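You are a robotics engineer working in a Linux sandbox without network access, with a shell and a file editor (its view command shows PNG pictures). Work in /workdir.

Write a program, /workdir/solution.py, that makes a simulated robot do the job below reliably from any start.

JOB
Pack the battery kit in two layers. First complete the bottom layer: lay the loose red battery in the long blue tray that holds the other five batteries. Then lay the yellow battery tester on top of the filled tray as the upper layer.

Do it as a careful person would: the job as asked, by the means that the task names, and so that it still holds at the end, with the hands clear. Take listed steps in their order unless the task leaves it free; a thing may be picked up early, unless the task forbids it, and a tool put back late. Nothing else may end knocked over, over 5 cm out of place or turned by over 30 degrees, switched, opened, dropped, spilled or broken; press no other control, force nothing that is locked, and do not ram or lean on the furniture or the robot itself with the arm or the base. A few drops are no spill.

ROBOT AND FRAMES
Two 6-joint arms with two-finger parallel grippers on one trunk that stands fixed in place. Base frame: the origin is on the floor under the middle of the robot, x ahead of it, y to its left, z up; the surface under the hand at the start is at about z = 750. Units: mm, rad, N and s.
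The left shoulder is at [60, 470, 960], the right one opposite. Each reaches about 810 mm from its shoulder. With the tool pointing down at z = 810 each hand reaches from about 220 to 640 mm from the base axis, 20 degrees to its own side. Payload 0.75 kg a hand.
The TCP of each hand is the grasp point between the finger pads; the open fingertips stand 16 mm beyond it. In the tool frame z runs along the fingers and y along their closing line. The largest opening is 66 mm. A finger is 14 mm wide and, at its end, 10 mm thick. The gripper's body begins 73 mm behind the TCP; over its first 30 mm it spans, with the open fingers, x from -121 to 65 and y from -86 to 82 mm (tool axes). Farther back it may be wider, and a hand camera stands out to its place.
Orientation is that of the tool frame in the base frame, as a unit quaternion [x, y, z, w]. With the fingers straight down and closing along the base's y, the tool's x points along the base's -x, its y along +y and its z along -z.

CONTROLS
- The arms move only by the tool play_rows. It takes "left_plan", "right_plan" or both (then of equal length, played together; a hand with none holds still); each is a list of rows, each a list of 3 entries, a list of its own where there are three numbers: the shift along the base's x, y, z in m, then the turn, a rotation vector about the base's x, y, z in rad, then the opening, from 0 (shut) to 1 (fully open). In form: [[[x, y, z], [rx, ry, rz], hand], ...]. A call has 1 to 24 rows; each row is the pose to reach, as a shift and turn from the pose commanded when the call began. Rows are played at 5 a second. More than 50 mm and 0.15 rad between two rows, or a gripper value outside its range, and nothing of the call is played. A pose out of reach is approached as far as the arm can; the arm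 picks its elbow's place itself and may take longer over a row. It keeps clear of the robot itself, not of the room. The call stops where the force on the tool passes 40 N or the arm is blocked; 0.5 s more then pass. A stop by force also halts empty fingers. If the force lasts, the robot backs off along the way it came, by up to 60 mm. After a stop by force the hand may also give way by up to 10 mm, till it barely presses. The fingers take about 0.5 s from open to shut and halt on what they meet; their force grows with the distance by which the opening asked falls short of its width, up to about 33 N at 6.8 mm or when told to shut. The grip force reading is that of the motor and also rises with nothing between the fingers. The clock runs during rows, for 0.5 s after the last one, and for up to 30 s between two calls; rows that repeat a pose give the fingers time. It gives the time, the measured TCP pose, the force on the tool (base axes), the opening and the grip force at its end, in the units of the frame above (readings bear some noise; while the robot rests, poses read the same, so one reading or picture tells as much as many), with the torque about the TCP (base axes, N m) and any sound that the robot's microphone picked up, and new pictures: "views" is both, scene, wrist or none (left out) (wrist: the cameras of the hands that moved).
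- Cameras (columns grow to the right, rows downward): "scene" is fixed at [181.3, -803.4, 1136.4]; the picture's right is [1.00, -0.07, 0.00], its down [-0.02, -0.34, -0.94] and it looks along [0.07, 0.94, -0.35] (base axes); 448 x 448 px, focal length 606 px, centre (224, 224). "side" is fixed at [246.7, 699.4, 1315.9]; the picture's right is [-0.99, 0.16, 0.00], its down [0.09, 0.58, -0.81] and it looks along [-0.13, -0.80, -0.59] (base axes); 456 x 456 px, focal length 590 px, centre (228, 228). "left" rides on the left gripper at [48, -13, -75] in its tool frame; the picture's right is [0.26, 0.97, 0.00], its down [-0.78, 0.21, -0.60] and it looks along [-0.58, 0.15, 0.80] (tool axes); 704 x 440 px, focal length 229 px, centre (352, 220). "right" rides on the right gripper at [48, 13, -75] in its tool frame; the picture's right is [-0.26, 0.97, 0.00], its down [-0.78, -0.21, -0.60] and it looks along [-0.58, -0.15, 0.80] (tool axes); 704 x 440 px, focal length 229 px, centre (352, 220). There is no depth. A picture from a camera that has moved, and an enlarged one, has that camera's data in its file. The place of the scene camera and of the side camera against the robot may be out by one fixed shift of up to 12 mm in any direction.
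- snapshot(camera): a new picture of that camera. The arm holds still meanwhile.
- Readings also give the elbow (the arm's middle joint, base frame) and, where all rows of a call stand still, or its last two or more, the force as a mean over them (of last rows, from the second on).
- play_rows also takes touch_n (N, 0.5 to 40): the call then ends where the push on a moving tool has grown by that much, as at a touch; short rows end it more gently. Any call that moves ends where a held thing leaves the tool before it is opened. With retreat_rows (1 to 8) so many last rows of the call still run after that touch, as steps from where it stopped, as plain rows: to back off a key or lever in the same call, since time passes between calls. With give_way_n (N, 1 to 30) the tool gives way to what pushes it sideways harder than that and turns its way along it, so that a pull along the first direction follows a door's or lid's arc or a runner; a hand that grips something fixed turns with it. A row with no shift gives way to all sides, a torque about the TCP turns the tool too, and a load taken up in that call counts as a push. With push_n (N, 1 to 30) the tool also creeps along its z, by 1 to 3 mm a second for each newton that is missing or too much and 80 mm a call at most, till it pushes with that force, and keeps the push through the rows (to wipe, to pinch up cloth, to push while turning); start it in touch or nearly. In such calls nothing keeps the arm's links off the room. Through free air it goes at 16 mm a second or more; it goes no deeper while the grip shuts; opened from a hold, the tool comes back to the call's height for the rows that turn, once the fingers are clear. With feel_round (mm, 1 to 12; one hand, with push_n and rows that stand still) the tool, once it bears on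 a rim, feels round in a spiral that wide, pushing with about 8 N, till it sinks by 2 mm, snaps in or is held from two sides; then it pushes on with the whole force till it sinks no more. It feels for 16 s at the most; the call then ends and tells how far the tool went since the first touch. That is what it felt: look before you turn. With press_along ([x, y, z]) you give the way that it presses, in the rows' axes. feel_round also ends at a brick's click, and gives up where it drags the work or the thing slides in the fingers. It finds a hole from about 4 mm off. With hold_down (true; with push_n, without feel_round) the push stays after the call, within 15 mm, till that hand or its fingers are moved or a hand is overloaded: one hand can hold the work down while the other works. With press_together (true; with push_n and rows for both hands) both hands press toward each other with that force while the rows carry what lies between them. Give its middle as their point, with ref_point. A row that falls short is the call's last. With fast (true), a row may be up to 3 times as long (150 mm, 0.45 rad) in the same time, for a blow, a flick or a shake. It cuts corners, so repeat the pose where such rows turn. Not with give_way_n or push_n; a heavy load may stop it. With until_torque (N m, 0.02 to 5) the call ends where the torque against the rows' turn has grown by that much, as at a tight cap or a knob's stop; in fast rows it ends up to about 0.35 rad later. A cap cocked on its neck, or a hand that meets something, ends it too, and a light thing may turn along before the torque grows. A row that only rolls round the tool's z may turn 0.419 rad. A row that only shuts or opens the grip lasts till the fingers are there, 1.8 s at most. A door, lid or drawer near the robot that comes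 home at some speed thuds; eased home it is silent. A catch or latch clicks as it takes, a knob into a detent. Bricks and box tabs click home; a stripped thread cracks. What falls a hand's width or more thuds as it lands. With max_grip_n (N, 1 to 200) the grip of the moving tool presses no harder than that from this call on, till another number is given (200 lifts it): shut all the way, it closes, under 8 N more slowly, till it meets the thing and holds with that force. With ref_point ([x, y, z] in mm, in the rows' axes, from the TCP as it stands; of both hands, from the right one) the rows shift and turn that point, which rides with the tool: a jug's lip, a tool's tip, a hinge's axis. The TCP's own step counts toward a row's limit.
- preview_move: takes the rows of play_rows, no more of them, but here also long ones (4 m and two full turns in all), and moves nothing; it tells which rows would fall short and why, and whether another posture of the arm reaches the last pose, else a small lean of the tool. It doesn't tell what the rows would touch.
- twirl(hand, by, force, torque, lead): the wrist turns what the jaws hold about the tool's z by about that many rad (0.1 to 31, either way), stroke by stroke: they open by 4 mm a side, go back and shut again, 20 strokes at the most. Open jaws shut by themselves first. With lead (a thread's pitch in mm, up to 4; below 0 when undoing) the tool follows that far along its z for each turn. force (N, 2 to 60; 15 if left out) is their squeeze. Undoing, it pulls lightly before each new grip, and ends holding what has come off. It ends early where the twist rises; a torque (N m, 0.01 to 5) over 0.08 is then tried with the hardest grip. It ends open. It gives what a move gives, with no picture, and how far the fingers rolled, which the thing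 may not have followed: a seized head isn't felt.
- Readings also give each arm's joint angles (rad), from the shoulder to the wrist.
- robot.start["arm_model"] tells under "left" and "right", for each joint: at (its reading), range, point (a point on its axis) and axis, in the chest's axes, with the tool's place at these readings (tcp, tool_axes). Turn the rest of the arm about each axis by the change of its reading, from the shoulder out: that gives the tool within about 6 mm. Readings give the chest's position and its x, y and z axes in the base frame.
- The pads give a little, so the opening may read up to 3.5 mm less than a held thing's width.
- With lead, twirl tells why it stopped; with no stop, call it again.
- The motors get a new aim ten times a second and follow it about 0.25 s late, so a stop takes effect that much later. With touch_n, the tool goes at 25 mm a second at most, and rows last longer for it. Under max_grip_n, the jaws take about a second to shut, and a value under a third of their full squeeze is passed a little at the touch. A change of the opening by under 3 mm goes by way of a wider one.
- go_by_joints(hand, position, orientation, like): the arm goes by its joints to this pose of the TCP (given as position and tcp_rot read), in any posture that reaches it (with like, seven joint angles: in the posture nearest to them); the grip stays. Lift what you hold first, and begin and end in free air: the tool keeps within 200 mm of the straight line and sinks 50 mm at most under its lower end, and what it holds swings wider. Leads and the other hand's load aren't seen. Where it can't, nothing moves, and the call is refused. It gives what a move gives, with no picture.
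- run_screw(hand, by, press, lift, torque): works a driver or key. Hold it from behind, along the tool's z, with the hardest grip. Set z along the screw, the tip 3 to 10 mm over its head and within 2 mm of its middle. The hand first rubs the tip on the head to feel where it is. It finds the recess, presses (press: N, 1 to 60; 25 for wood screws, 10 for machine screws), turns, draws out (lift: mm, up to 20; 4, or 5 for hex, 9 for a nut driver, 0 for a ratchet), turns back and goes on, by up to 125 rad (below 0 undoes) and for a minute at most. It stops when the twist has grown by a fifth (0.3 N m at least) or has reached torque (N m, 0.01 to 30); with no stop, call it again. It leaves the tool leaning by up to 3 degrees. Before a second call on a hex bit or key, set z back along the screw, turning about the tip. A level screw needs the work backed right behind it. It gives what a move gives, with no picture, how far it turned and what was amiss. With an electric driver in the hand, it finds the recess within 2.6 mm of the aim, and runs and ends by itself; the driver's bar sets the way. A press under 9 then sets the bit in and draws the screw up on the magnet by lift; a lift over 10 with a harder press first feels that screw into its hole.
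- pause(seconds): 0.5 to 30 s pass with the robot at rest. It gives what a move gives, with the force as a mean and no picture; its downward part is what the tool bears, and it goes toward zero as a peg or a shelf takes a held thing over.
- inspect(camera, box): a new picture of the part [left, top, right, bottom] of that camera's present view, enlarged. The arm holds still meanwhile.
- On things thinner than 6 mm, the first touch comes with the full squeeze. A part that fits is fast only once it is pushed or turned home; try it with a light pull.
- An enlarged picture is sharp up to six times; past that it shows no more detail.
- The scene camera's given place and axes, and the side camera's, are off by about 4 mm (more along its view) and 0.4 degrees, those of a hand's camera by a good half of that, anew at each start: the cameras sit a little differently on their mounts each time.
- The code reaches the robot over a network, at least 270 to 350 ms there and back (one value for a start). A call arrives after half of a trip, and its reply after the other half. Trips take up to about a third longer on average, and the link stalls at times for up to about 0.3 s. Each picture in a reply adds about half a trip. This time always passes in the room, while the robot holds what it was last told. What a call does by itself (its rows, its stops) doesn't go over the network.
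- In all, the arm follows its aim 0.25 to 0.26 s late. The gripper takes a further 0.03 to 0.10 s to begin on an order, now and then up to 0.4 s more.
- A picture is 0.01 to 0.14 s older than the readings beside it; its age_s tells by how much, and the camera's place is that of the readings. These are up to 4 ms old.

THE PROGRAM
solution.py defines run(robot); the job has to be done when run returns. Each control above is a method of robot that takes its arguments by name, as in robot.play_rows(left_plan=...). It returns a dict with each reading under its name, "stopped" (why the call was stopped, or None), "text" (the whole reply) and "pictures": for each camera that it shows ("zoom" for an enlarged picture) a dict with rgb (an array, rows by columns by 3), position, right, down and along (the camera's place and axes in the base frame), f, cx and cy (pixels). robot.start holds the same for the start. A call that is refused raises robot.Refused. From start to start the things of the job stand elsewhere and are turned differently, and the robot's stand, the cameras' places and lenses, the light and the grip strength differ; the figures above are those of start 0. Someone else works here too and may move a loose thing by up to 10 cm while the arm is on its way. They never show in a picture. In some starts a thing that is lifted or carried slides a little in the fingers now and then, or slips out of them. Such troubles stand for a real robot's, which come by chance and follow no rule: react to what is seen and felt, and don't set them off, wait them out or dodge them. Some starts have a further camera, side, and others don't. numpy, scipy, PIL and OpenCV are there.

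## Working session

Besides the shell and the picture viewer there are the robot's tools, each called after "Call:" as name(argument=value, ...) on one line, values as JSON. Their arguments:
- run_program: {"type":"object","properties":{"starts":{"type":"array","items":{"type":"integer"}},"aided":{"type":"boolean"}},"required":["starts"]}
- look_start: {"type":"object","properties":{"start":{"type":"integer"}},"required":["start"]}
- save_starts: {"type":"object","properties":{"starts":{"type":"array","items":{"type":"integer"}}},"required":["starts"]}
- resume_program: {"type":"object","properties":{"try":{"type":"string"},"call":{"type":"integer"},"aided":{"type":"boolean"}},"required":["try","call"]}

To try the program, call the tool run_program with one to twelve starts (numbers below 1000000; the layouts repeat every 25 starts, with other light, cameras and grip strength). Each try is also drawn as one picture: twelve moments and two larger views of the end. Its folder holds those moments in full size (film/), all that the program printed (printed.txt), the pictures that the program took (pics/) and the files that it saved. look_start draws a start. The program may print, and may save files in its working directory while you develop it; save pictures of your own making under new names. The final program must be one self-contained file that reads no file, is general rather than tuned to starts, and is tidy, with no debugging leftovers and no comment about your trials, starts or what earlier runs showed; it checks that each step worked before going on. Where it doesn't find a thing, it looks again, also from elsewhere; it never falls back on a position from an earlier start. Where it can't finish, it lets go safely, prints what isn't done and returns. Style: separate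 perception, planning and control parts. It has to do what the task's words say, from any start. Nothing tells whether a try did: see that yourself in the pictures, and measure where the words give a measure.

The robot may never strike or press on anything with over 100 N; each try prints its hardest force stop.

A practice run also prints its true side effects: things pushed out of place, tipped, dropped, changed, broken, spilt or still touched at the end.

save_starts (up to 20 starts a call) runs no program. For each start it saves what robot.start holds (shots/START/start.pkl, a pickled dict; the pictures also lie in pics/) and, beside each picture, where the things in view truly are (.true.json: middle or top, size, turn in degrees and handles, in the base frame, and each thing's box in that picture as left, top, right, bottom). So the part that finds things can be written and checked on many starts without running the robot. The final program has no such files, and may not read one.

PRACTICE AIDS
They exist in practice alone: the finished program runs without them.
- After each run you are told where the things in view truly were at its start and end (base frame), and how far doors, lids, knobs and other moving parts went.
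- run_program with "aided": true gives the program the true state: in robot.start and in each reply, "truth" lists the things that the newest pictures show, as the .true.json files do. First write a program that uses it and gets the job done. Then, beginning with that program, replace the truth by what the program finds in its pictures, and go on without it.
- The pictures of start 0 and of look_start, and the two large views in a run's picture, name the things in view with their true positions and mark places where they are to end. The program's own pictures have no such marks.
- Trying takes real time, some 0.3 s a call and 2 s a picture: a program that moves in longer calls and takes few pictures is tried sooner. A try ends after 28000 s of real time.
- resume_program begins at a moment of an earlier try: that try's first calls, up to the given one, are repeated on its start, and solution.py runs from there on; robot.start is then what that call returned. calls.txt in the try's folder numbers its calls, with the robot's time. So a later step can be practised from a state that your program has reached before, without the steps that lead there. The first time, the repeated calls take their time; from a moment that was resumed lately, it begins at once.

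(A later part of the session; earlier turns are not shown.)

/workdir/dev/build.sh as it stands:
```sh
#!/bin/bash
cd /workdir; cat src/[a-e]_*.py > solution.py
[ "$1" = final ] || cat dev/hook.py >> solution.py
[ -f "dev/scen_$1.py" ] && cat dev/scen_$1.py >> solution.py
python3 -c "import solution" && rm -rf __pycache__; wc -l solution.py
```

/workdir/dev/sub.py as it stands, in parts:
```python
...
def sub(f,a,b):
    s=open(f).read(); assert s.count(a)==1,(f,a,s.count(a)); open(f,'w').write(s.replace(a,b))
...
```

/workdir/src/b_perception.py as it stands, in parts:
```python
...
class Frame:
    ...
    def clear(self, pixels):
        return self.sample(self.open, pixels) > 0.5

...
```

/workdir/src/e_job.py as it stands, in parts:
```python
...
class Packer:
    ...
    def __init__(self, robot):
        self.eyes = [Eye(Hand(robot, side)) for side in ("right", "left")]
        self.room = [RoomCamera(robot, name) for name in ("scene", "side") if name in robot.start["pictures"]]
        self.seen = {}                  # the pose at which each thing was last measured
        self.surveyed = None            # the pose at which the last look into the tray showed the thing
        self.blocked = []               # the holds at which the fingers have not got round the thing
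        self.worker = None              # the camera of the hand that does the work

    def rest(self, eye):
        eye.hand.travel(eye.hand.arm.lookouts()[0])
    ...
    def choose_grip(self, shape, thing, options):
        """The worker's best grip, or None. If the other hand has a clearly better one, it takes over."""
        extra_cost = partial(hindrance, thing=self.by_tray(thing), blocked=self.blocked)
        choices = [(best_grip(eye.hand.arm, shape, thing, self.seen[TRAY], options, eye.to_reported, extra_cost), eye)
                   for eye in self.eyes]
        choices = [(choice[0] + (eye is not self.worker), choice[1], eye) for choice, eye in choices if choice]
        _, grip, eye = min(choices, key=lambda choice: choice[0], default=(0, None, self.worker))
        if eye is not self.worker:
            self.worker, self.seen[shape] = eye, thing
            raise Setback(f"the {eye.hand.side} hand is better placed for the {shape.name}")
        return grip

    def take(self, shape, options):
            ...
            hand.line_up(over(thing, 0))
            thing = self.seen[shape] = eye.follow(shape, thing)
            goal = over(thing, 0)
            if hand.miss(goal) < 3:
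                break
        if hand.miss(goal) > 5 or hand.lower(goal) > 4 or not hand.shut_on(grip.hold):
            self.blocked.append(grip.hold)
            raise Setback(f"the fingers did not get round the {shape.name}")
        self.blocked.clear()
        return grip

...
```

```bash
cd /workdir && cat dev/hook.py; cat dev/lg.sh; ls dev runs
```

```text
# ---- practice hook: logs only
import pickle as _pk, traceback as _tb
np.set_printoptions(precision=1,suppress=True,linewidth=200)
_F=[]
_print=print
def print(*a):
    t=' '.join(str(x) for x in a);_F.append(t)
    if not t.startswith((' mv','  fit','== s','== c','== l','== g','== r')): _print(t)
_S=dict(n=0,t=0,truth={},log=[])
def _truth(r):
    for t in r.get('truth') or []:
        if 'size' in t and 'centre' in t:
            c=t['centre'];a=np.radians(t['yaw'])
            if t['name']=='battery tray': _S['truth']['tray']=np.r_[c,t['yaw']]
            if t['name']=='battery tester': _S['truth']['tester']=np.r_[c,t['yaw']]
class _R:
    def __init__(s,r): s._r=r;s.start=r.start;s.Refused=r.Refused
    def __getattr__(s,k):
        def f(**a):
            r=getattr(s._r,k)(**a);_S['n']+=1;_S['t']=r.get('time_s',_S['t']);_S['last']=r;_truth(r)
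            if r.get('stopped') or 'out of reach' in r['text'] or 'fall' in r['text'] or 'thud' in r['text']: print('   !!',_S['n'],(r.get('stopped') or '')[:75],[l[:200] for l in r['text'].split('\n') if 'sound' in l or 'thud' in l or 'reach' in l] or '')
            return r
        return f
_fit=fit
def fit(view,shape,prior,reach_mm=10):
    b=_fit(view,shape,prior,reach_mm);k=len(_S['log']);lk=shape.likeness(view,b.in_view(view))
    print(f"  fit#{k} c{_S['n']} {shape.name} z{view.focal/229:.1f} sup {b.support:.2f} lk {lk:.1f} vis {b.visible:.2f} str {b.strain:.1f} t {b.pose.t} yaw {b.pose.yaw/DEG:.1f} tilt {np.degrees(np.arcsin(b.pose.R[2,:2]))} dz {b.error[2]:.1f} w {b.error[3:5]/DEG}")
    if _S.get('rgb') is not view.rgb: _S['rgb']=view.rgb;ok,_S['buf']=cv2.imencode('.jpg',view.rgb[...,::-1].astype(np.uint8),[1,97,cv2.IMWRITE_JPEG_SAMPLING_FACTOR,cv2.IMWRITE_JPEG_SAMPLING_FACTOR_444])
    pk=lambda q:(q.pose.t,q.pose.R,q.error,q.covariance)
    _S['log'].append(dict(jpg=_S['buf'],open=cv2.imencode('.png',view.open.astype(np.uint8))[1],pose=(view.pose.t,view.pose.R),pivot=view.pivot,f=view.focal,c=view.centre,shape=shape.name,prior=pk(prior),post=pk(b),reach=reach_mm,cast=_S.get('cast'),support=b.support))
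    return b
_look=Eye.look
def _lk(s,*a,**k): _S['cast']=s.cast;return _look(s,*a,**k)
Eye.look=_lk
_vo=RoomCamera.view_of
def _v(s,p): _S['cast']=s.cast;return _vo(s,p)
RoomCamera.view_of=_v
_move=Hand.move
def _mv(s,goal,stride=25,**o):
    r=_move(s,goal,stride,**o)
    print(f" mv c{_S['n']} t{_S['t']} {s.side[0]} {goal.t} err {s.pose.t-goal.t} rot {turn_vector(s.pose.R@goal.R.T)/DEG} F {_S['last'][s.side+'_ft_force']} w {s.width} {'T' if o else ''}{' STOP' if r else ''}");return r
Hand.move=_mv
def _wrap(cls,name):
    f=getattr(cls,name)
    def g(s,*a,**k):
        r=f(s,*a,**k);print('==',name,*[x.name for x in a if isinstance(x,Shape)],'->',(s.worker.hand.side,r.hold.point,r.flip//3,round(r.pitch/DEG),round(r.roll/DEG)) if name=='choose_grip' and r else round(r,1) if isinstance(r,float) else '',getattr(s,'width',''));return r
    setattr(cls,name,g)
for _c,_n in((Packer,'choose_grip'),(Packer,'survey'),(Hand,'lower'),(Hand,'shut_on'),(Hand,'tow'),(Hand,'release')): _wrap(_c,_n)
_ip=is_packed
def is_packed(shape,thing,tray):
    r=_ip(shape,thing,tray);p=tray.inverse()@thing;print('== packed',shape.name,r,p.apply(shape.middle*(1,1,0)),round(p.yaw/DEG),np.degrees(np.arcsin(p.R[2,:2])));return r
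_wg=widest_gap
def widest_gap(v,t):
    g=_wg(v,t);print('== gap',g.t,round(g.yaw/DEG));return g
_run=run
def run(robot):
    try: _run(_R(robot))
    except Exception: print(_tb.format_exc())
    open('log.txt','w').write('\n'.join(_F)+'\n')
    _pk.dump(_S['log'],open('fits.pkl','wb'))
#!/bin/bash
# lg.sh run from to : compact log
sed -n "/$2/,/$3/p" /workdir/runs/$1*/log.txt | grep -v 'survey\|choose_grip' | awk '/ mv/{printf "%s %s", $2,$4; sub(/.* t[0-9.]+ [lr]/,""); sub(/rot \[[^]]*\]/,""); print; next} /fit#/{sub(/ w \[.*/,"")} {print}' | sed 's/  */ /g' | cut -c1-130
dev:
build.sh
calib.py
calib2.py
calib3.py
calib4.py
camerr.py
core.py
dist.pkl
e1.py
e2.py
e3.py
e4.py
explib.py
fits.py
hook.py
lg.sh
load.py
mont.py
mounts.pkl
scen_beside.py
scen_peek.py
scen_relay.py
sub.py
t_bat.py
t_bat2.py
t_bat3.py
t_cells.py
t_dist.py
t_edge.py
t_gap.py
t_gap2.py
t_gap3.py
t_ideal.py
t_plan.py
t_play.py
t_red.py
t_refit.py
t_search.py
t_tow.py
t_view.py
t_yaw.py

runs:
002_start0
003_start5
004_start12
004_start3
004_start9
005_start3
006_start0
007_start1
007_start2
007_start6
008_start18
008_start3
008_start7
008_start8
009_start11
009_start14
009_start4
010_start11
010_start13
010_start14
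011_start14
011_start16
011_start9
012_start11
012_start9
013_start10
013_start15
014_start15
014_start17
014_start19
```

Call:
run_program(starts=[42,40,33,26])

```text
start 42: the program ran to its end; ended at 189 s after 97 calls; force stops 0; side effects: none; picture: runs/015_start42/film.png
truly, at the start (base frame, mm): rechargeable battery middle [388.0, -326.0, 757.0], turned -31.0 degrees; battery tray top [317.0, 43.0, 753.0], turned 131.0 degrees; battery tester middle [325.0, 221.0, 763.0], turned -40.0 degrees; battery tray middle [317.0, 43.0, 760.0], turned 131.0 degrees; red game controller right stick middle [571.0, -231.0, 801.0], turned to 0.0 degrees (shut -22.0, open 22.0); red game controller direction pad middle [569.0, -179.0, 794.0], slid to -0.0 (shut 0.0, open 2.0); red game controller home button middle [580.0, -205.0, 791.0], slid to -0.0 (shut 0.0, open 2.0); red game controller button 3 middle [580.0, -257.0, 791.0], slid to -0.0 (shut 0.0, open 2.0); red game controller middle [557.0, -205.0, 771.0], turned -90.0 degrees; red game controller left stick middle [593.0, -153.0, 796.0], turned to 0.0 degrees (shut -22.0, open 22.0); red game controller button 4 middle [591.0, -246.0, 789.0], slid to -0.0 (shut 0.0, open 2.0); red game controller button 2 middle [591.0, -268.0, 789.0], slid to -0.0 (shut 0.0, open 2.0); red game controller button 1 middle [601.0, -257.0, 787.0], slid to -0.0 (shut 0.0, open 2.0); clone button middle [610.0, -100.0, 811.0], slid to -0.0 (shut 0.0, open 2.0); red game controller left shoulder button middle [614.0, -156.0, 773.0], slid to -0.0 (shut 0.0, open 2.0); sponge middle [518.0, -375.0, 766.0]
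truly, at the end (base frame, mm): rechargeable battery middle [288.0, 68.0, 761.0], turned -64.0 degrees; battery tray top [317.0, 43.0, 753.0], turned 131.0 degrees; battery tester middle [316.0, 44.0, 780.0], turned -140.0 degrees; battery tray middle [317.0, 43.0, 760.0], turned 131.0 degrees; sponge middle [518.0, -375.0, 766.0]; usb stick middle [498.0, 230.0, 754.0], turned -74.0 degrees; battery tester button middle [289.0, 76.0, 795.0], slid to -0.0 (shut 0.0, open 2.0); rechargeable battery middle [270.0, 100.0, 761.0], turned 154.0 degrees; mug middle [560.0, -505.0, 797.0], turned -150.0 degrees; red game controller right stick middle [571.0, -231.0, 801.0], turned to 0.0 degrees (shut -22.0, open 22.0); red game controller button 3 middle [580.0, -257.0, 791.0], slid to -0.0 (shut 0.0, open 2.0); red game controller button 4 middle [591.0, -246.0, 789.0], slid to -0.0 (shut 0.0, open 2.0); print button middle [632.0, -396.0, 803.0], slid to -0.0 (shut 0.0, open 2.0); lid middle [620.0, -605.0, 960.0], turned -90.0 degrees; red game controller home button middle [580.0, -205.0, 791.0], slid to -0.0 (shut 0.0, open 2.0); rechargeable battery middle [318.0, 53.0, 761.0], turned 143.0 degrees
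truly, parts that move: red game controller right stick turns from -22 (shut) to 22 (open) degrees: 0 at the start, 0 to 0 on the way, 0 at the end; red game controller direction pad slides from 0 (shut) to 2 (open) mm: -0 at the start, -0 to -0 on the way, -0 at the end; red game controller home button slides from 0 (shut) to 2 (open) mm: -0 at the start, -0 to -0 on the way, -0 at the end; red game controller button 3 slides from 0 (shut) to 2 (open) mm: -0 at the start, -0 to -0 on the way, -0 at the end; red game controller left stick turns from -22 (shut) to 22 (open) degrees: 0 at the start, 0 to 0 on the way, 0 at the end; red game controller button 4 slides from 0 (shut) to 2 (open) mm: -0 at the start, -0 to -0 on the way, -0 at the end; red game controller button 2 slides from 0 (shut) to 2 (open) mm: -0 at the start, -0 to -0 on the way, -0 at the end; red game controller button 1 slides from 0 (shut) to 2 (open) mm: -0 at the start, -0 to -0 on the way, -0 at the end
== packed battery True [38.4  5.8  9.4] -104 [-0.3 -0. ]
== packed tester True [ 1.5  0.  16.8] 0 [-0.2 -0.1]
The kit is packed.

start 40: the program ran to its end; ended at 232 s after 122 calls; force stops 0; side effects: none; picture: runs/015_start40/film.png
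truly, at the start (base frame, mm): rechargeable battery middle [302.0, -216.0, 757.0], turned -91.0 degrees; battery tray top [303.0, 6.0, 753.0], turned -102.0 degrees; battery tester middle [408.0, 140.0, 763.0], turned -179.0 degrees; battery tray middle [303.0, 6.0, 760.0], turned -102.0 degrees; red game controller right stick middle [571.0, -231.0, 801.0], turned to 0.0 degrees (shut -22.0, open 22.0); red game controller button 3 middle [580.0, -257.0, 791.0], slid to -0.0 (shut 0.0, open 2.0); sponge middle [518.0, -375.0, 766.0]; red game controller button 2 middle [591.0, -268.0, 789.0], slid to -0.0 (shut 0.0, open 2.0); red game controller button 4 middle [591.0, -246.0, 789.0], slid to -0.0 (shut 0.0, open 2.0); red game controller button 1 middle [601.0, -257.0, 787.0], slid to -0.0 (shut 0.0, open 2.0); rechargeable battery middle [326.0, 82.0, 761.0], turned -100.0 degrees; rechargeable battery middle [312.0, 66.0, 761.0], turned -98.0 degrees; battery tester button middle [408.0, 182.0, 778.0], slid to -0.0 (shut 0.0, open 2.0); print button middle [632.0, -396.0, 803.0], slid to -0.0 (shut 0.0, open 2.0); red game controller direction pad middle [569.0, -179.0, 794.0], slid to -0.0 (shut 0.0, open 2.0); rechargeable battery middle [312.0, 32.0, 761.0], turned -119.0 degrees
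truly, at the end (base frame, mm): rechargeable battery middle [289.0, -33.0, 761.0], turned -93.0 degrees; battery tray top [303.0, 6.0, 753.0], turned -102.0 degrees; battery tester middle [302.0, 9.0, 781.0], turned 168.0 degrees; battery tray middle [303.0, 6.0, 760.0], turned -102.0 degrees; sponge middle [518.0, -375.0, 766.0]; usb stick middle [498.0, 230.0, 754.0], turned -74.0 degrees; mug middle [560.0, -505.0, 797.0], turned -150.0 degrees; red game controller right stick middle [571.0, -231.0, 801.0], turned to 0.0 degrees (shut -22.0, open 22.0); rechargeable battery middle [326.0, 82.0, 761.0], turned -100.0 degrees; battery tester button middle [311.0, 50.0, 795.0], slid to -0.0 (shut 0.0, open 2.0); rechargeable battery middle [286.0, -67.0, 761.0], turned -80.0 degrees; print button middle [632.0, -396.0, 803.0], slid to -0.0 (shut 0.0, open 2.0); rechargeable battery middle [313.0, 66.0, 761.0], turned -98.0 degrees; red game controller middle [557.0, -205.0, 771.0], turned -90.0 degrees; red game controller direction pad middle [569.0, -179.0, 794.0], slid to -0.0 (shut 0.0, open 2.0); lid middle [620.0, -605.0, 960.0], turned -90.0 degrees
truly, parts that move: red game controller right stick turns from -22 (shut) to 22 (open) degrees: 0 at the start, 0 to 0 on the way, 0 at the end; red game controller button 3 slides from 0 (shut) to 2 (open) mm: -0 at the start, -0 to -0 on the way, -0 at the end; red game controller button 2 slides from 0 (shut) to 2 (open) mm: -0 at the start, -0 to -0 on the way, -0 at the end; red game controller button 4 slides from 0 (shut) to 2 (open) mm: -0 at the start, -0 to -0 on the way, -0 at the end; red game controller button 1 slides from 0 (shut) to 2 (open) mm: -0 at the start, -0 to -0 on the way, -0 at the end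; battery tester button slides from 0 (shut) to 2 (open) mm: -0 at the start, -0 to -0 on the way, -0 at the end; print button slides from 0 (shut) to 2 (open) mm: -0 at the start, -0 to -0 on the way, -0 at the end; red game controller direction pad slides from 0 (shut) to 2 (open) mm: -0 at the start, -0 to -0 on the way, -0 at the end
== packed battery True [-43.1  18.1  12. ] 99 [0.5 0. ]
   !! 76 stopped in row 9 (left hand): the held thing left the tool; the commanded p 
Starting over: the tester has slipped out of the fingers.
== packed tester True [ 2.1  1.3 17.7] 0 [0.2 0.1]
The kit is packed.

start 33: the program ran to its end; ended at 196 s after 105 calls; force stops 0; side effects: none; picture: runs/015_start33/film.png
truly, at the start (base frame, mm): rechargeable battery middle [347.0, -309.0, 757.0], turned 164.0 degrees; battery tray top [428.0, -123.0, 753.0], turned -88.0 degrees; battery tester middle [348.0, 166.0, 763.0], turned -46.0 degrees; battery tray middle [428.0, -123.0, 760.0], turned -88.0 degrees; battery tester button middle [318.0, 137.0, 778.0], slid to -0.0 (shut 0.0, open 2.0); rechargeable battery middle [431.0, -44.0, 761.0], turned -86.0 degrees; rechargeable battery middle [422.0, -62.0, 761.0], turned -84.0 degrees; rechargeable battery middle [430.0, -96.0, 761.0], turned -105.0 degrees; rechargeable battery middle [429.0, -196.0, 761.0], turned -64.0 degrees; rechargeable battery middle [422.0, -135.0, 761.0], turned -82.0 degrees; marker pen middle [575.0, -40.0, 759.0], turned -102.0 degrees; sponge middle [568.0, -375.0, 766.0]; red game controller right stick middle [621.0, -231.0, 801.0], turned to 0.0 degrees (shut -22.0, open 22.0); solid state drive middle [600.0, 85.0, 753.0], turned -104.0 degrees; red game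 controller button 3 middle [630.0, -257.0, 791.0], slid to -0.0 (shut 0.0, open 2.0); duplicator power switch middle [664.0, 1.0, 810.0], turned to -9.0 degrees (shut -9.0, open 9.0)
truly, at the end (base frame, mm): rechargeable battery middle [423.0, -165.0, 761.0], turned 101.0 degrees; battery tray top [428.0, -123.0, 753.0], turned -88.0 degrees; battery tester middle [431.0, -122.0, 781.0], turned 4.0 degrees; battery tray middle [428.0, -123.0, 760.0], turned -88.0 degrees; battery tester button middle [434.0, -164.0, 796.0], slid to -0.0 (shut 0.0, open 2.0); rechargeable battery middle [429.0, -198.0, 761.0], turned -65.0 degrees; sponge middle [568.0, -375.0, 766.0]; rechargeable battery middle [422.0, -135.0, 761.0], turned -82.0 degrees; usb stick middle [548.0, 230.0, 754.0], turned -74.0 degrees; rechargeable battery middle [431.0, -96.0, 761.0], turned -105.0 degrees; mug middle [610.0, -505.0, 797.0], turned -150.0 degrees; red game controller right stick middle [621.0, -231.0, 801.0], turned to 0.0 degrees (shut -22.0, open 22.0); rechargeable battery middle [422.0, -62.0, 761.0], turned -84.0 degrees; red game controller button 3 middle [630.0, -257.0, 791.0], slid to -0.0 (shut 0.0, open 2.0); red game controller button 4 middle [641.0, -246.0, 789.0], slid to -0.0 (shut 0.0, open 2.0); rechargeable battery middle [431.0, -44.0, 761.0], turned -86.0 degrees
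truly, parts that move: battery tester button slides from 0 (shut) to 2 (open) mm: -0 at the start, -0 to -0 on the way, -0 at the end; red game controller right stick turns from -22 (shut) to 22 (open) degrees: 0 at the start, 0 to 0 on the way, 0 at the end; red game controller button 3 slides from 0 (shut) to 2 (open) mm: -0 at the start, -0 to -0 on the way, -0 at the end; duplicator power switch turns from -9 (shut) to 9 (open) degrees: -9 at the start, -9 to -9 on the way, -9 at the end; red game controller direction pad slides from 0 (shut) to 2 (open) mm: -0 at the start, -0 to -0 on the way, -0 at the end; red game controller home button slides from 0 (shut) to 2 (open) mm: -0 at the start, -0 to -0 on the way, -0 at the end; red game controller button 4 slides from 0 (shut) to 2 (open) mm: -0 at the start, -0 to -0 on the way, -0 at the end; red game controller left stick turns from -22 (shut) to 22 (open) degrees: 0 at the start, 0 to 0 on the way, 0 at the end
== packed battery True [-41.3   5.5  10.9] 99 [ 0.5 -0.1]
Starting over: the right hand is better placed for the tester.
== packed tester True [ 0.4 -2.4 17.6] -178 [0.2 0.2]
The kit is packed.

start 26: the program ran to its end; ended at 193 s after 98 calls; force stops 0; side effects: none; picture: runs/015_start26/film.png
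truly, at the start (base frame, mm): rechargeable battery middle [309.0, -337.0, 757.0], turned -16.0 degrees; battery tray top [327.0, -68.0, 753.0], turned 37.0 degrees; battery tester middle [396.0, 136.0, 763.0], turned -56.0 degrees; battery tray middle [327.0, -68.0, 760.0], turned 37.0 degrees; sponge middle [518.0, -375.0, 766.0]; red game controller right stick middle [571.0, -231.0, 801.0], turned to 0.0 degrees (shut -22.0, open 22.0); red game controller button 2 middle [591.0, -268.0, 789.0], slid to -0.0 (shut 0.0, open 2.0); battery tester button middle [361.0, 112.0, 778.0], slid to -0.0 (shut 0.0, open 2.0); print button middle [632.0, -396.0, 803.0], slid to -0.0 (shut 0.0, open 2.0); mug middle [560.0, -505.0, 797.0], turned -150.0 degrees; red game controller direction pad middle [569.0, -179.0, 794.0], slid to -0.0 (shut 0.0, open 2.0); red game controller middle [557.0, -205.0, 771.0], turned -90.0 degrees; rechargeable battery middle [386.0, -26.0, 761.0], turned 61.0 degrees; rechargeable battery middle [341.0, -66.0, 761.0], turned 43.0 degrees; label printer lid middle [709.0, -370.0, 833.0], turned to -0.0 degrees (shut 0.0, open 105.0); rechargeable battery middle [304.0, -82.0, 761.0], turned 20.0 degrees
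truly, at the end (base frame, mm): rechargeable battery middle [363.0, -46.0, 761.0], turned 42.0 degrees; battery tray top [324.0, -65.0, 753.0], turned 37.0 degrees; battery tester middle [325.0, -61.0, 780.0], turned 128.0 degrees; battery tray middle [324.0, -65.0, 760.0], turned 37.0 degrees; sponge middle [518.0, -375.0, 766.0]; usb stick middle [498.0, 230.0, 754.0], turned -74.0 degrees; rechargeable battery middle [257.0, -107.0, 761.0], turned 39.0 degrees; rechargeable battery middle [278.0, -105.0, 761.0], turned 41.0 degrees; mug middle [560.0, -505.0, 797.0], turned -150.0 degrees; red game controller right stick middle [571.0, -231.0, 801.0], turned to 0.0 degrees (shut -22.0, open 22.0); rechargeable battery middle [302.0, -80.0, 761.0], turned 21.0 degrees; print button middle [632.0, -396.0, 803.0], slid to -0.0 (shut 0.0, open 2.0); lid middle [620.0, -605.0, 960.0], turned -90.0 degrees; rechargeable battery middle [338.0, -65.0, 761.0], turned 42.0 degrees; red game controller direction pad middle [569.0, -179.0, 794.0], slid to -0.0 (shut 0.0, open 2.0); red game controller middle [557.0, -205.0, 771.0], turned -90.0 degrees
truly, parts that move: red game controller right stick turns from -22 (shut) to 22 (open) degrees: 0 at the start, 0 to 0 on the way, 0 at the end; red game controller button 2 slides from 0 (shut) to 2 (open) mm: -0 at the start, -0 to -0 on the way, -0 at the end; battery tester button slides from 0 (shut) to 2 (open) mm: -0 at the start, -0 to -0 on the way, -0 at the end; print button slides from 0 (shut) to 2 (open) mm: -0 at the start, -0 to -0 on the way, -0 at the end; red game controller direction pad slides from 0 (shut) to 2 (open) mm: -0 at the start, -0 to -0 on the way, -0 at the end; label printer lid turns from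 0 (shut) to 105 (open) degrees: -0 at the start, -0 to -0 on the way, -0 at the end; clone button slides from 0 (shut) to 2 (open) mm: -0 at the start, -0 to -0 on the way, -0 at the end; duplicator power switch turns from -9 (shut) to 9 (open) degrees: -9 at the start, -9 to -9 on the way, -9 at the end
== packed battery True [42.2 -7.5 10.1] 95 [-0.3 -0. ]
   !! 70 stopped in row 7 (left hand): the force on the tool changed by as much as w 
== packed tester True [ 3.3  3.4 17.3] 1 [ 0.  -1.1]
The kit is packed.
```

View /workdir/runs/015_start40/film.png

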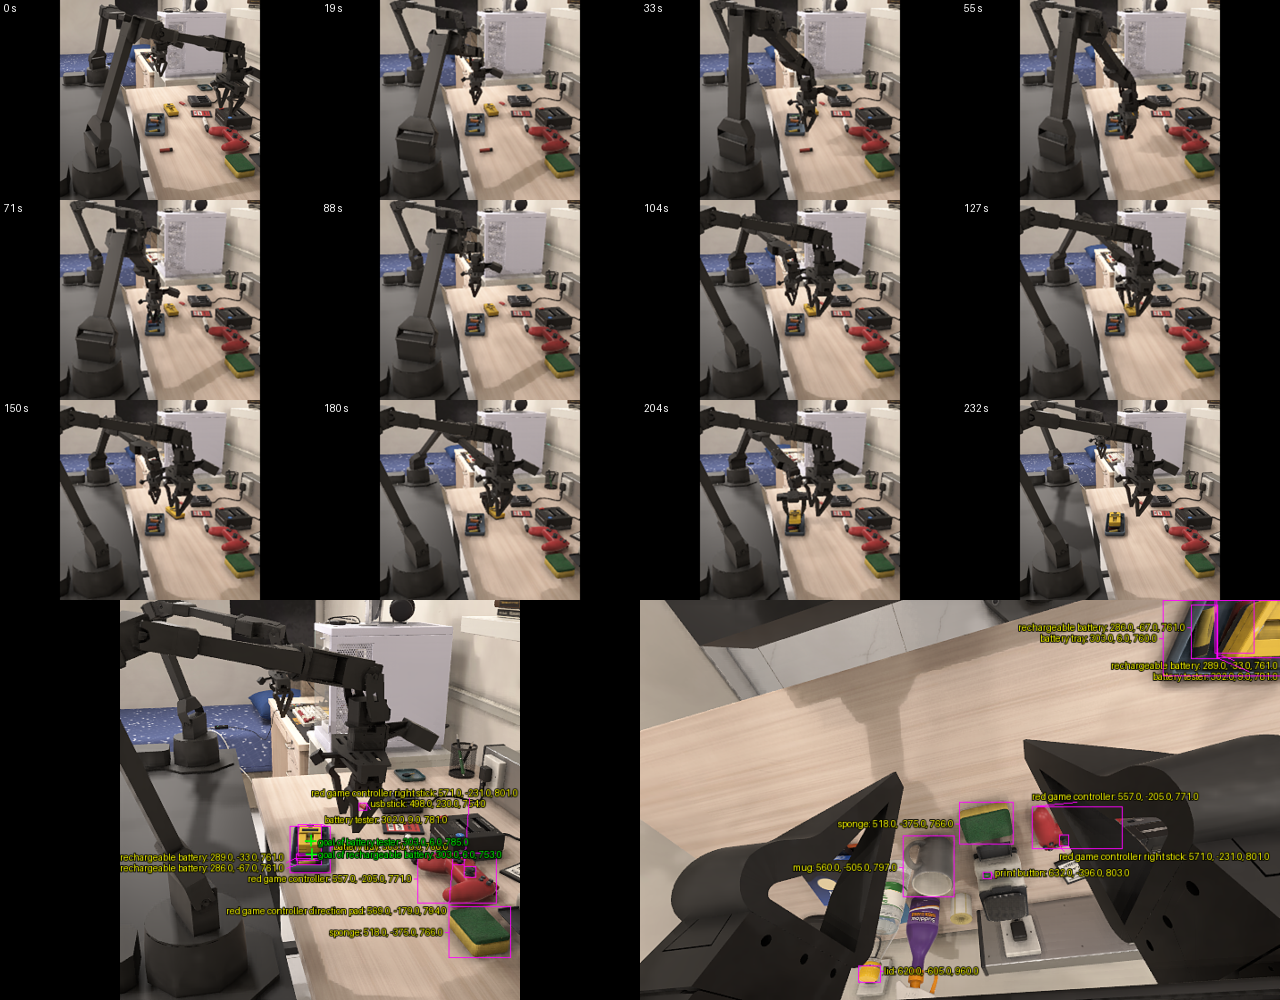

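```bash
cd /workdir/dev && cat t_cells.py | head -40; python3 t_ideal.py 015; ./lg.sh 015_start26 "shut_on" "packed battery" | head -60
```

```text
from fits import *
import re
def rect(e):
    v,sh,p,b=getfit(e);tray=b.in_view(v)
    g=plane_grid((0,0),(102,44),0.5,10.7);im=v.sample(v.rgb,v.project(tray.apply(g)))
    return im,v,tray,g
def cells(e):
    im,v,tray,g=rect(e);ch=v.sample(v.chroma,v.project(tray.apply(g)));rg,gb=ch[...,0],ch[...,1]
    med=np.median(ch.reshape(-1,2),0)
    M=dict(yellow=(gb>.6)&(rg<.4),red=(rg>.5)&(gb<.3),blue=(gb<med[1]-.17)&(rg<0),orange=(rg>.45)&(gb>.45))
    out={}
    for k,m in M.items():
        m=cv2.morphologyEx((m&(abs(g[...,1])<34)).astype(np.uint8),cv2.MORPH_OPEN,np.ones((5,5),np.uint8))
        n,lab,st,c=cv2.connectedComponentsWithStats(m)
        if n>1:
            i=1+st[1:,4].argmax()
            if 600<st[i,4]<3000: out[k]=g[lab==i].mean(0)[:2]
    return im,out
ims=[]
for d in sorted(glob.glob('/workdir/runs/*/fits.pkl')):
    r=d.split('/')[-2]
    if len(sys.argv)>1 and not any(r.startswith(a) for a in sys.argv[1:]): continue
    if r[:3]<'007': continue
    L=pickle.load(open(d,'rb'));lines=open(d.replace('fits.pkl','log.txt')).read().split('\n')
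    ks=[];last=None
    for l in lines:
        m=re.match(r'  fit#(\d+) c\d+ tray',l)
        if m: last=int(m.group(1))
        if l.startswith('== gap'): ks.append([last,l])
        if l.startswith('== packed battery True'): break
    if len(ks)<2: continue
    a,ca=cells(L[ks[0][0]]);b,cb=cells(L[ks[-1][0]])
    print(r,ks[0][1][7:],{k:round(ca[k][0],1) for k in ca},'moved',{k:round(cb[k][0]-ca[k][0],1) for k in ca if k in cb},'red',cb.get('red'))
    im=np.hstack([a,b])[...,::-1].clip(0,255).astype(np.uint8).copy();im=cv2.convertScaleAbs(im,alpha=1.3);cv2.putText(im,r,(8,14),0,.5,(255,255,255),1);ims.append(im)
cv2.imwrite('/workdir/pics/a.png',mont(ims,2))
015_start26 r bat survey [3. 2.] view [ 2. -2.] over [ 2. -2.] final [ 2. -2.] b 7.0 off [42.2 -7.5]
015_start26 l tes survey [-176. -119.] view [-176. -116.] over [-176. -111.] final [-176. -111.] b 81.0 off [3.3 3.4]
015_start33 r bat survey [-1. -3.] view [-1.  1.] over [ 0. -1.] final [ 0. -1.] b 37.0 off [-41.3   5.5]
015_start33 r tes survey [ 1. -7.] view [-11. -11.] over [ 1. -7.] final [ 1. -4.] b 77.0 off [ 0.4 -2.4]
015_start40 r bat survey [-1. 14.] view [-0. 12.] over [-1. 11.] final [-1. 12.] b 50.0 off [-43.1  18.1]
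015_start40 l tes survey [3. 2.] view [-8.  2.] over [3. 1.] final [3. 0.] b 144.0 off [2.1 1.3]
015_start42 r bat survey [-1. -1.] view [-0.  2.] over [-0. -1.] final [ 0. -1.] b 75.0 off [38.4  5.8]
015_start42 l tes survey [-1.  1.] view [15. 15.] over [-1. -0.] final [ 1. -0.] b 136.0 off [1.5 0. ]
== shut_on -> 12.5
c32 r [ 313.1 -333.7 824.7] err [-1.4 -0.9 -1.6] F [0.1, -0.4, -11.3] w 12.5 
 fit#13 c33 battery z2.3 sup 0.91 lk 0.0 vis 0.45 str 1.0 t [ 7. -0.4 10.8] yaw 179.9 tilt [-1.2 0. ] dz 0.0
c34 r [361.6 -41.7 827.8] err [5.4 1.4 3.9] F [-11.8, -15.5, 0.5] w 12.5 
 fit#14 c35 battery z1.0 sup 0.92 lk 0.0 vis 0.40 str 1.1 t [ 6.2 -0.6 11.5] yaw 179.7 tilt [-3.7 0.1] dz -0.0
 fit#15 c35 tray z1.0 sup 0.94 lk 1.0 vis 0.68 str 0.2 t [328.9 -66.4 750. ] yaw 38.5 tilt [-0. -0.] dz 3.7
 fit#16 c36 battery z1.0 sup 0.92 lk 0.0 vis 0.40 str 0.9 t [ 6. -0.6 11.5] yaw 179.6 tilt [-5. 0.1] dz -0.0
 fit#17 c36 tray z1.0 sup 0.95 lk 1.0 vis 0.68 str 0.5 t [329. -66.4 750. ] yaw 38.5 tilt [-0. 0.] dz 3.7
c37 r [364.1 -44.9 799.1] err [0.5 1. 3.8] F [2.3, 1.5, 5.8] w 12.5 
 fit#18 c38 battery z1.0 sup 0.92 lk 0.0 vis 0.40 str 0.8 t [ 5.9 -0.6 12.2] yaw 179.7 tilt [-5.3 0.1] dz -0.0
 fit#19 c38 tray z1.0 sup 1.00 lk 1.0 vis 0.58 str 0.5 t [328.2 -66.9 750.1] yaw 38.5 tilt [0. 0.] dz 3.2
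c39 r [365.2 -44.3 795. ] err [-1.2 -0. -0.4] F [0.2, -1.2, 3.4] w 12.5 
c40 r [363.4 -45.3 769.6] err [-0.6 0. -0.8] F [-2.5, -3.1, 5.6] w 12.5 T
== lower -> -0.8 12.5
c43 r [361.9 -45.2 847.2] err [ 2.1 2.3 -3.4] F [0.1, 0.9, -9.2] w 16.5 
== release -> 16.5
c44 r [326.6 -63.4 885. ] err [3.1 4. 8.4] F [12.7, 17.4, -2.7] w 16.5 
 fit#20 c47 tray z2.2 sup 1.00 lk 1.0 vis 0.93 str 0.9 t [327.4 -63.5 750.1] yaw 38.5 tilt [-0. -0.1] dz 2.2
== gap [-8. -6. 10.7] 90
 fit#21 c49 battery z4.4 sup 0.96 lk 0.5 vis 1.00 str 0.6 t [369.2 -47.5 760.2] yaw 133.3 tilt [-0.4 -0. ] dz 2.2
 fit#22 c49 battery z4.4 sup 0.95 lk 0.5 vis 1.00 str 0.6 t [369.2 -48.3 762.3] yaw -46.6 tilt [0.3 0. ] dz 2.2
== packed battery True [42.2 -7.5 10.1] 95 [-0.3 -0. ]
== shut_on -> 49.8
c74 l [396.3 140. 825.8] err [ 0.4 0.3 -3.7] F [-1.0, 0.9, -11.5] w 49.8 
 fit#44 c75 tester z1.4 sup 0.96 lk 1.0 vis 0.78 str 0.6 t [ 3.3 -0.1 20.2] yaw -0.2 tilt [-15.3 -0.4] dz 0.0
c77 l [378.5 66.1 832.7] err [ 2.6 -4. 17.9] F [-16.7, 17.5, -0.5] w 49.8 
 fit#45 c78 tester z1.0 sup 0.85 lk 1.0 vis 0.77 str 0.5 t [ 3.1 0.2 20.5] yaw -0.3 tilt [-15.3 0.3] dz -0.0
 fit#46 c78 tray z1.0 sup 1.00 lk 1.0 vis 0.17 str 0.3 t [331. -64.8 750. ] yaw 40.7 tilt [-0. 0.] dz -0.9
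c79 l [334.8 -65.5 833.2] err [ 1.7 0.4 -1.4] F [-17.0, 26.7, 0.9] w 49.8 
 fit#47 c80 tester z1.0 sup 0.87 lk 1.0 vis 0.77 str 0.3 t [ 3.2 0.1 20.4] yaw -0.3 tilt [-15.3 -0.1] dz 0.0
 fit#48 c80 tray z1.0 sup 1.00 lk 1.0 vis 0.13 str 1.1 t [327.8 -61. 750. ] yaw 40.1 tilt [-0. -0.] dz -1.5
c81 l [329.6 -59.6 805.3] err [ 1.4 -2.5 -0.3] F [-16.3, 26.9, 0.3] w 49.8 
c82 l [329.6 -59.6 805. ] err [ 1. -2.5 -0.3] F [6.4, -7.9, 2.4] w 49.8 
c83 l [329.6 -59.6 804.7] err [ -2.5 3.6 -12. ] F [13.2, -20.7, -1.8] w 49.8 
c84 l [329.6 -59.6 799.3] err [ 0.1 -1.1 5.9] F [-15.8, 23.1, -1.5] w 49.8 
 fit#49 c85 tester z1.0 sup 0.93 lk 1.0 vis 0.76 str 0.3 t [ 3.4 -0. 20.2] yaw -0.2 tilt [-15.4 -0.2] dz 0.0
 fit#50 c85 tray z1.0 sup 1.00 lk 1.0 vis 0.12 str 0.5 t [327.9 -61.1 749.9] yaw 40.0 tilt [-0. 0.] dz -1.1
c86 l [328.2 -59.1 797.7] err [ 2.6 -3.2 7.4] F [-6.6, 10.8, 3.3] w 49.8 
c87 l [328.2 -59.1 797.1] err [-0.3 1.3 -6.4] F [8.2, -12.7, 2.5] w 49.8 
== lower -> -0.1 49.8
c90 l [328.2 -59.4 848.8] err [ 1.8 -1.9 1. ] F [-0.8, 0.7, -9.6] w 61.5 
== release -> 61.5
c92 l [320.1 -41.8 882. ] err [ 1.5 -0.5 4.4] F [-1.3, 3.8, -9.2] w 61.5 
 fit#51 c95 tray z2.1 sup 0.94 lk 1.0 vis 0.97 str 0.8 t [327.6 -63.3 750. ] yaw 41.0 tilt [-0. 0.] dz -1.1
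== gap [80. -6. 10.7] 110
 fit#52 c97 tester z3.0 sup 0.93 lk 1.0 vis 1.00 str 1.8 t [327.9 -58.5 767.3] yaw 42.0 tilt [ 0. -1.1] dz -0.9
 fit#53 c97 tester z3.0 sup 0.45 lk 1.0 vis 1.00 str 1.0 t [328.2 -58.6 767.3] yaw -138.0 tilt [-0.1 0.5] dz -1.0
== packed tester True [ 3.3 3.4 17.3] 1 [ 0. -1.1]
c98 l [ 290. 380. 1000.] err [ 5.3 -6.9 21.7] F [12.8, -5.5, 3.4] w 65.4 
The kit is packed.
```

```bash
cd /workdir/dev && python3 t_cells.py 015; ./lg.sh 015_start40 "packed battery" "packed tester True" | sed -n 1,75p
```

```text
015_start26 [41.  -6.  10.7] 95 {'yellow': np.float64(75.9), 'orange': np.float64(-26.6)} moved {'yellow': np.float64(1.4), 'orange': np.float64(-0.1)} red [ 42.93 -14.16]
015_start33 [-42.    6.   10.7] 100 {'yellow': np.float64(-75.3), 'blue': np.float64(-10.3), 'orange': np.float64(27.7)} moved {'yellow': np.float64(-1.9), 'blue': np.float64(-0.3), 'orange': np.float64(0.7)} red [-40.31  -1.08]
015_start40 [-42.    6.   10.7] 100 {'yellow': np.float64(-77.8), 'blue': np.float64(-11.6), 'orange': np.float64(28.1)} moved {'yellow': np.float64(-2.1), 'blue': np.float64(0.0), 'orange': np.float64(0.2)} red [-42.33  11.33]
015_start42 [38.   6.  10.7] 75 {'yellow': np.float64(76.9), 'orange': np.float64(-32.0)} moved {'yellow': np.float64(0.5)} red [38.19  9.62]
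== packed battery True [-43.1 18.1 12. ] 99 [0.5 0. ]
c54 r [ 290. -380. 1000.] err [3.5 3.8 1.4] F [11.9, 7.1, 1.3] w 65.5 
c55 l [297.3 10.8 885. ] err [-2.1 2.5 -2.3] F [-9.8, 19.1, -1.3] w 66.0 
 fit#23 c57 tray z2.1 sup 0.99 lk 1.0 vis 0.90 str 2.0 t [302.7 14.3 750. ] yaw 80.4 tilt [-0. 0.] dz -2.0
== gap [ 7. 6. 10.7] 90
c59 l [ 290. 380. 1000.] err [ 2.5 -2.1 0.6] F [10.9, -5.5, 1.2] w 66.0 
 fit#24 c62 tester z4.2 sup 0.94 lk 1.0 vis 0.50 str 0.9 t [411.8 141.8 750. ] yaw 92.9 tilt [-0. 0.] dz 0.4
 fit#25 c62 tester z4.2 sup 0.59 lk 1.0 vis 0.59 str 0.8 t [411.2 140.1 750. ] yaw -86.9 tilt [-0. -0.] dz -1.8
c63 l [420.4 149.2 871.1] err [-2.9 3.4 1.5] F [-13.9, 11.2, 0.1] w 66.0 
 fit#26 c65 tester z2.1 sup 1.00 lk 1.0 vis 1.00 str 0.9 t [408.1 143.2 750. ] yaw 93.9 tilt [-0. -0.] dz -4.2
 fit#27 c65 tester z2.1 sup 0.68 lk 1.0 vis 1.00 str 1.2 t [408.9 140.4 750. ] yaw -86.2 tilt [-0. 0.] dz -5.0
c66 l [412.5 147.8 831. ] err [ 1.5 -3.5 1.9] F [4.1, -2.7, 5.0] w 66.0 
 fit#28 c67 tester z1.7 sup 0.99 lk 1.0 vis 1.00 str 0.4 t [407.8 144.1 750. ] yaw 94.5 tilt [ 0. -0.] dz -4.0
c68 l [408.1 144.4 801. ] err [-0.6 -0.6 0.8] F [1.9, -1.5, 6.0] w 66.0 
 fit#29 c69 tester z1.5 sup 0.99 lk 1.0 vis 0.98 str 0.4 t [408.4 145.1 750. ] yaw 94.9 tilt [0. 0.] dz -3.9
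c70 l [407.8 145. 793.8] err [-0.4 -1.2 0.2] F [2.9, -1.2, 5.3] w 66.0 
c71 l [408.7 145.4 775.9] err [-1.5 -1.9 0.1] F [2.4, -2.7, 5.3] w 66.0 T
== lower -> 0.1 66.0
== shut_on -> 49.5
c74 l [407.4 144.5 831.9] err [-0.7 0.6 -2.9] F [-0.6, 0.5, -10.2] w 49.5 
 fit#30 c75 tester z1.3 sup 0.99 lk 1.0 vis 0.81 str 1.3 t [ 0.4 0.2 21.4] yaw -1.2 tilt [-0.3 0.6] dz -0.0
 !! 76 stopped in row 9 (left hand): the held thing left the tool; the commanded p 
Starting over: the tester has slipped out of the fingers.
c78 l [302.7 14.3 885. ] err [2. 0.3 3.8] F [-7.3, 14.5, -2.8] w 0.0 
 fit#31 c81 tray z2.0 sup 1.00 lk 1.0 vis 0.89 str 0.7 t [302. 14.9 750. ] yaw 80.2 tilt [-0. 0.] dz -1.9
== gap [ 7. 6. 10.7] 90
 fit#32 c83 tester z3.4 sup 0.17 lk 1.0 vis 0.83 str 0.9 t [408.6 82.1 769.4] yaw 14.1 tilt [ 0. -0.] dz -1.9
 fit#33 c83 tester z3.4 sup 0.15 lk 1.0 vis 0.78 str 0.9 t [400. 79.9 769.9] yaw -164.5 tilt [0. 0.] dz -1.9
 fit#34 c83 tester z3.4 sup 0.25 lk 1.0 vis 0.78 str 0.8 t [403.3 80.9 774. ] yaw 15.2 tilt [0.2 0.9] dz -1.9
 fit#35 c83 tester z3.4 sup 0.16 lk 1.0 vis 0.77 str 0.8 t [397.7 79.1 773.3] yaw -164.4 tilt [-0.3 -0. ] dz -1.9
 fit#36 c83 tester z3.4 sup 0.25 lk 1.0 vis 0.78 str 2.8 t [402.5 80.2 774.9] yaw 14.9 tilt [ 1.2 -1.4] dz -1.9
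 fit#37 c83 tester z3.4 sup 0.16 lk 1.0 vis 0.77 str 0.8 t [399.7 75.1 773. ] yaw -164.5 tilt [ 0.2 19.5] dz -1.9
 fit#38 c83 tester z3.4 sup 0.03 lk 1.0 vis 0.91 str 0.9 t [401.4 82.5 769.3] yaw -4.8 tilt [-4.9 20.6] dz -1.9
 fit#39 c83 tester z3.4 sup 0.16 lk 1.0 vis 0.76 str 1.4 t [389.1 82.8 775. ] yaw -165.7 tilt [ 6.6 -18.6] dz -1.9
 fit#40 c83 tester z3.4 sup 0.23 lk 1.0 vis 0.75 str 0.9 t [405.7 81.4 774.6] yaw 14.7 tilt [11.9 0.4] dz -1.9
 fit#41 c83 tester z3.4 sup 0.17 lk 1.0 vis 0.82 str 1.0 t [388.7 76.9 771.3] yaw -165.1 tilt [-13. -1.1] dz -1.9
 fit#42 c83 tester z3.4 sup 0.61 lk 1.0 vis 0.79 str 2.6 t [407.4 82.3 770.8] yaw 17.0 tilt [-29. 1.9] dz -1.9
 fit#43 c83 tester z3.4 sup 0.32 lk 1.0 vis 0.73 str 1.4 t [401.7 79.5 773.6] yaw -163.7 tilt [18.7 3.8] dz -1.9
c84 l [416.4 153.5 873.3] err [-3.8 0.3 -4.8] F [-7.7, 6.4, -2.7] w 65.7 
 fit#44 c86 tester z2.6 sup 0.98 lk 1.0 vis 1.00 str 0.7 t [421.6 109.4 750. ] yaw 105.5 tilt [ 0. -0.] dz -3.9
 fit#45 c86 tester z2.6 sup 0.62 lk 1.0 vis 1.00 str 1.2 t [422.3 108.3 750. ] yaw -74.6 tilt [-0.1 0. ] dz -5.1
c87 l [429.1 117.4 875.4] err [ 2. -0.4 7.4] F [-15.9, 14.2, -1.5] w 65.7 
 fit#46 c89 tester z2.0 sup 1.00 lk 1.0 vis 1.00 str 0.4 t [419.5 109.4 750. ] yaw 105.0 tilt [0. 0.] dz -3.7
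 fit#47 c89 tester z2.0 sup 0.68 lk 1.0 vis 1.00 str 1.2 t [419.6 108.7 750. ] yaw -74.9 tilt [-0.2 -0. ] dz -3.9
c90 l [424.1 113.8 830.5] err [ 0.5 -2. 2.8] F [-2.3, 2.0, 4.1] w 65.7 
 fit#48 c91 tester z1.7 sup 0.99 lk 1.0 vis 1.00 str 0.4 t [420.5 109.8 750. ] yaw 105.6 tilt [-0. 0.] dz -3.7
c92 l [420.8 110.1 801.2] err [ 0.8 -1.1 1.9] F [1.3, 0.4, 5.3] w 65.7 
 fit#49 c93 tester z1.5 sup 1.00 lk 1.0 vis 0.98 str 0.3 t [420.6 110.1 750. ] yaw 106.0 tilt [0. 0.] dz -3.9
c94 l [421.8 109.9 795. ] err [-0.8 -0.9 0. ] F [2.7, -2.4, 4.7] w 65.7 
c95 l [420.9 110.4 776. ] err [-1.2 -0.4 0.8] F [1.2, -0.9, 5.5] w 65.7 T
c96 l [419.8 110.1 776. ] err [-0.1 0.3 -0.2] F [0.1, -0.3, 5.2] w 65.7 T
== lower -> -0.2 65.7
== shut_on -> 49.7
c99 l [419.4 110.4 831.6] err [ 0.1 -0.1 -4.9] F [0.7, -0.8, -9.1] w 49.7 
 fit#50 c100 tester z1.3 sup 0.99 lk 1.0 vis 0.83 str 1.2 t [-1.2 0.2 21.8] yaw -1.1 tilt [-0.2 0.3] dz -0.0
c101 l [421.4 87.1 837.4] err [ 6.2 -2.4 21.3] F [-16.2, 15.7, -1.3] w 49.7 
 fit#51 c102 tester z1.0 sup 1.00 lk 1.0 vis 0.81 str 1.2 t [-1.1 0.3 21.8] yaw -1.1 tilt [-0.3 0.5] dz 0.0
 fit#52 c102 tray z1.0 sup 0.96 lk 1.0 vis 0.31 str 2.8 t [299.7 4.4 749.9] yaw 81.4 tilt [-0.1 -0.1] dz -1.8
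c103 l [302.3 16.3 836.8] err [ -1. 0.1 -13.4] F [11.2, -16.8, -3.9] w 49.7 
 fit#53 c104 tester z1.0 sup 0.99 lk 1.0 vis 0.81 str 1.1 t [-1. 0. 21.6] yaw -1.1 tilt [-0.3 -0.1] dz 0.0
 fit#54 c104 tray z1.0 sup 0.96 lk 1.0 vis 0.13 str 0.8 t [302.5 14.8 750. ] yaw 81.4 tilt [ 0. -0.] dz -3.4
c105 l [302.8 16.1 807.2] err [ 0.9 -2.4 7.9] F [6.6, -11.3, 0.2] w 49.9 
c106 l [302.8 16.1 807.2] err [-0.2 -0.1 2. ] F [6.1, -9.0, -0.2] w 49.9 
 fit#55 c107 tester z1.0 sup 0.99 lk 1.0 vis 0.82 str 1.5 t [-1.3 -0.1 24.4] yaw -0.5 tilt [ 0.3 -0.2] dz -0.0
 fit#56 c107 tray z1.0 sup 1.00 lk 1.0 vis 0.13 str 0.3 t [303.2 14.8 750. ] yaw 81.6 tilt [ 0. -0.] dz -3.6
c108 l [302.9 17.1 801.2] err [-0.2 -2.1 5.9] F [-0.2, 0.9, 3.5] w 49.9 
c109 l [302.9 17.1 799.1] err [-0.4 -1.4 1.7] F [-0.6, 1.4, 3.5] w 49.9 
c110 l [303.3 16.1 795.8] err [-1.3 0.2 1.5] F [-5.5, 6.9, 7.4] w 49.9 T
c111 l [302.3 16.1 795.8] err [-0.1 0. 1.4] F [-5.4, 8.2, 8.6] w 49.9 T
== lower -> 1.4 49.9
c115 l [302.1 17.7 848.6] err [ 1.8 -2.5 1.2] F [-0.9, 0.9, -8.8] w 61.5 
== release -> 61.5
c116 l [302. 14.9 885. ] err [ 3.5 -4.6 21.1] F [-10.2, 21.4, -3.6] w 61.5 
 fit#57 c119 tray z2.1 sup 1.00 lk 1.0 vis 0.86 str 1.6 t [300.7 15.4 750. ] yaw 79.8 tilt [-0. 0.1] dz -1.5
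== gap [-76. 0. 10.7] 110
```

View /workdir/pics/a.png

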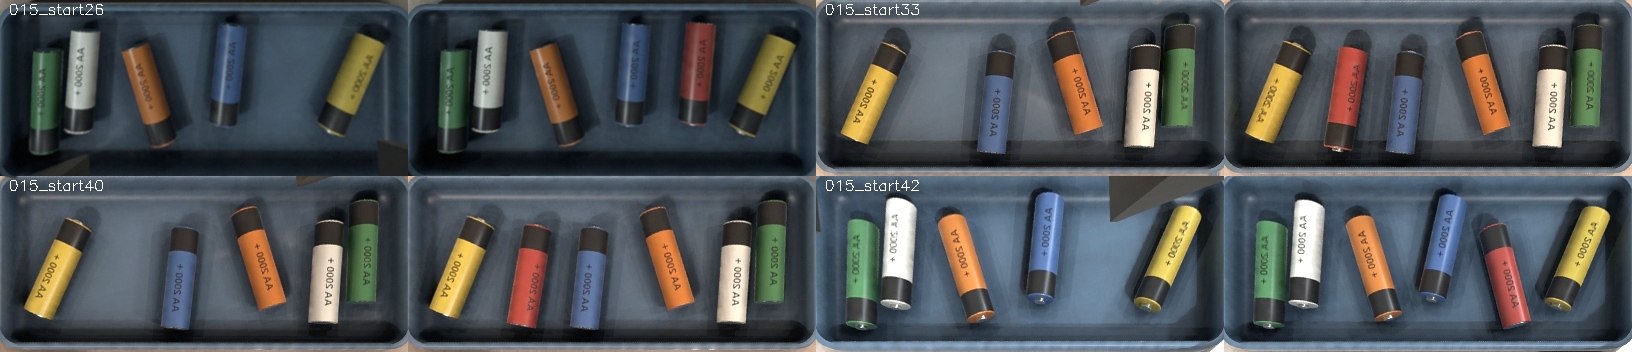

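```bash
cd /workdir && cp -r src src_v015 && cat dev/sub.py && cat dev/scen_beside.py && cd dev && python3 - <<'EOF'
from sub import *
sub(J,'''        self.worker = None              # the camera of the hand that does the work
''','''        self.worker = None              # the camera of the hand that does the work
        self.handovers = 0              # how often the work has changed hands since the last good grip
''')
sub(J,'''        choices = [(choice[0] + (eye is not self.worker), choice[1], eye) for choice, eye in choices if choice]
''','''        change_cost = 5 ** self.handovers
        choices = [(choice[0] + change_cost * (eye is not self.worker), choice[1], eye)
                   for choice, eye in choices if choice]
''')
sub(J,'''            self.worker, self.seen[shape] = eye, thing
''','''            self.worker, self.seen[shape] = eye, thing
            self.handovers += 1
''')
sub(J,'''        self.blocked.clear()
''','''        self.blocked, self.handovers = [], 0
''')
EOF
cd .. && dev/build.sh beside; awk 'length>120{print FILENAME": "FNR": "length}' src/*.py
```

```text
B,C,D,J=('/workdir/src/'+f for f in('b_perception.py','c_planning.py','d_control.py','e_job.py'))
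def sub(f,a,b):
    s=open(f).read(); assert s.count(a)==1,(f,a,s.count(a)); open(f,'w').write(s.replace(a,b))
def between(f,a,b,new):
    s=open(f).read(); i=s.index(a); j=s.index(b,i); open(f,'w').write(s[:i]+new+s[j:])

# ---- practice scenario: first leave each thing right beside the tray
_berths=berths;_done=set();_rel=Hand.release
def berths(shape,gap):
    if shape in _done: return _berths(shape,gap)
    if shape is BATTERY: return [(level(x,s*(42.6+7+3),27,f),0.0) for x in(-30,30) for s in(-1,1) for f in(0,np.pi)]
    return [(level(x,s*(42.6+25+4),17,f),0.0) for x in(-25,25) for s in(-1,1) for f in(0,np.pi)]
def _r2(s,o):
    _done.add(s.load);_rel(s,o)
Hand.release=_r2
1427 solution.py
```

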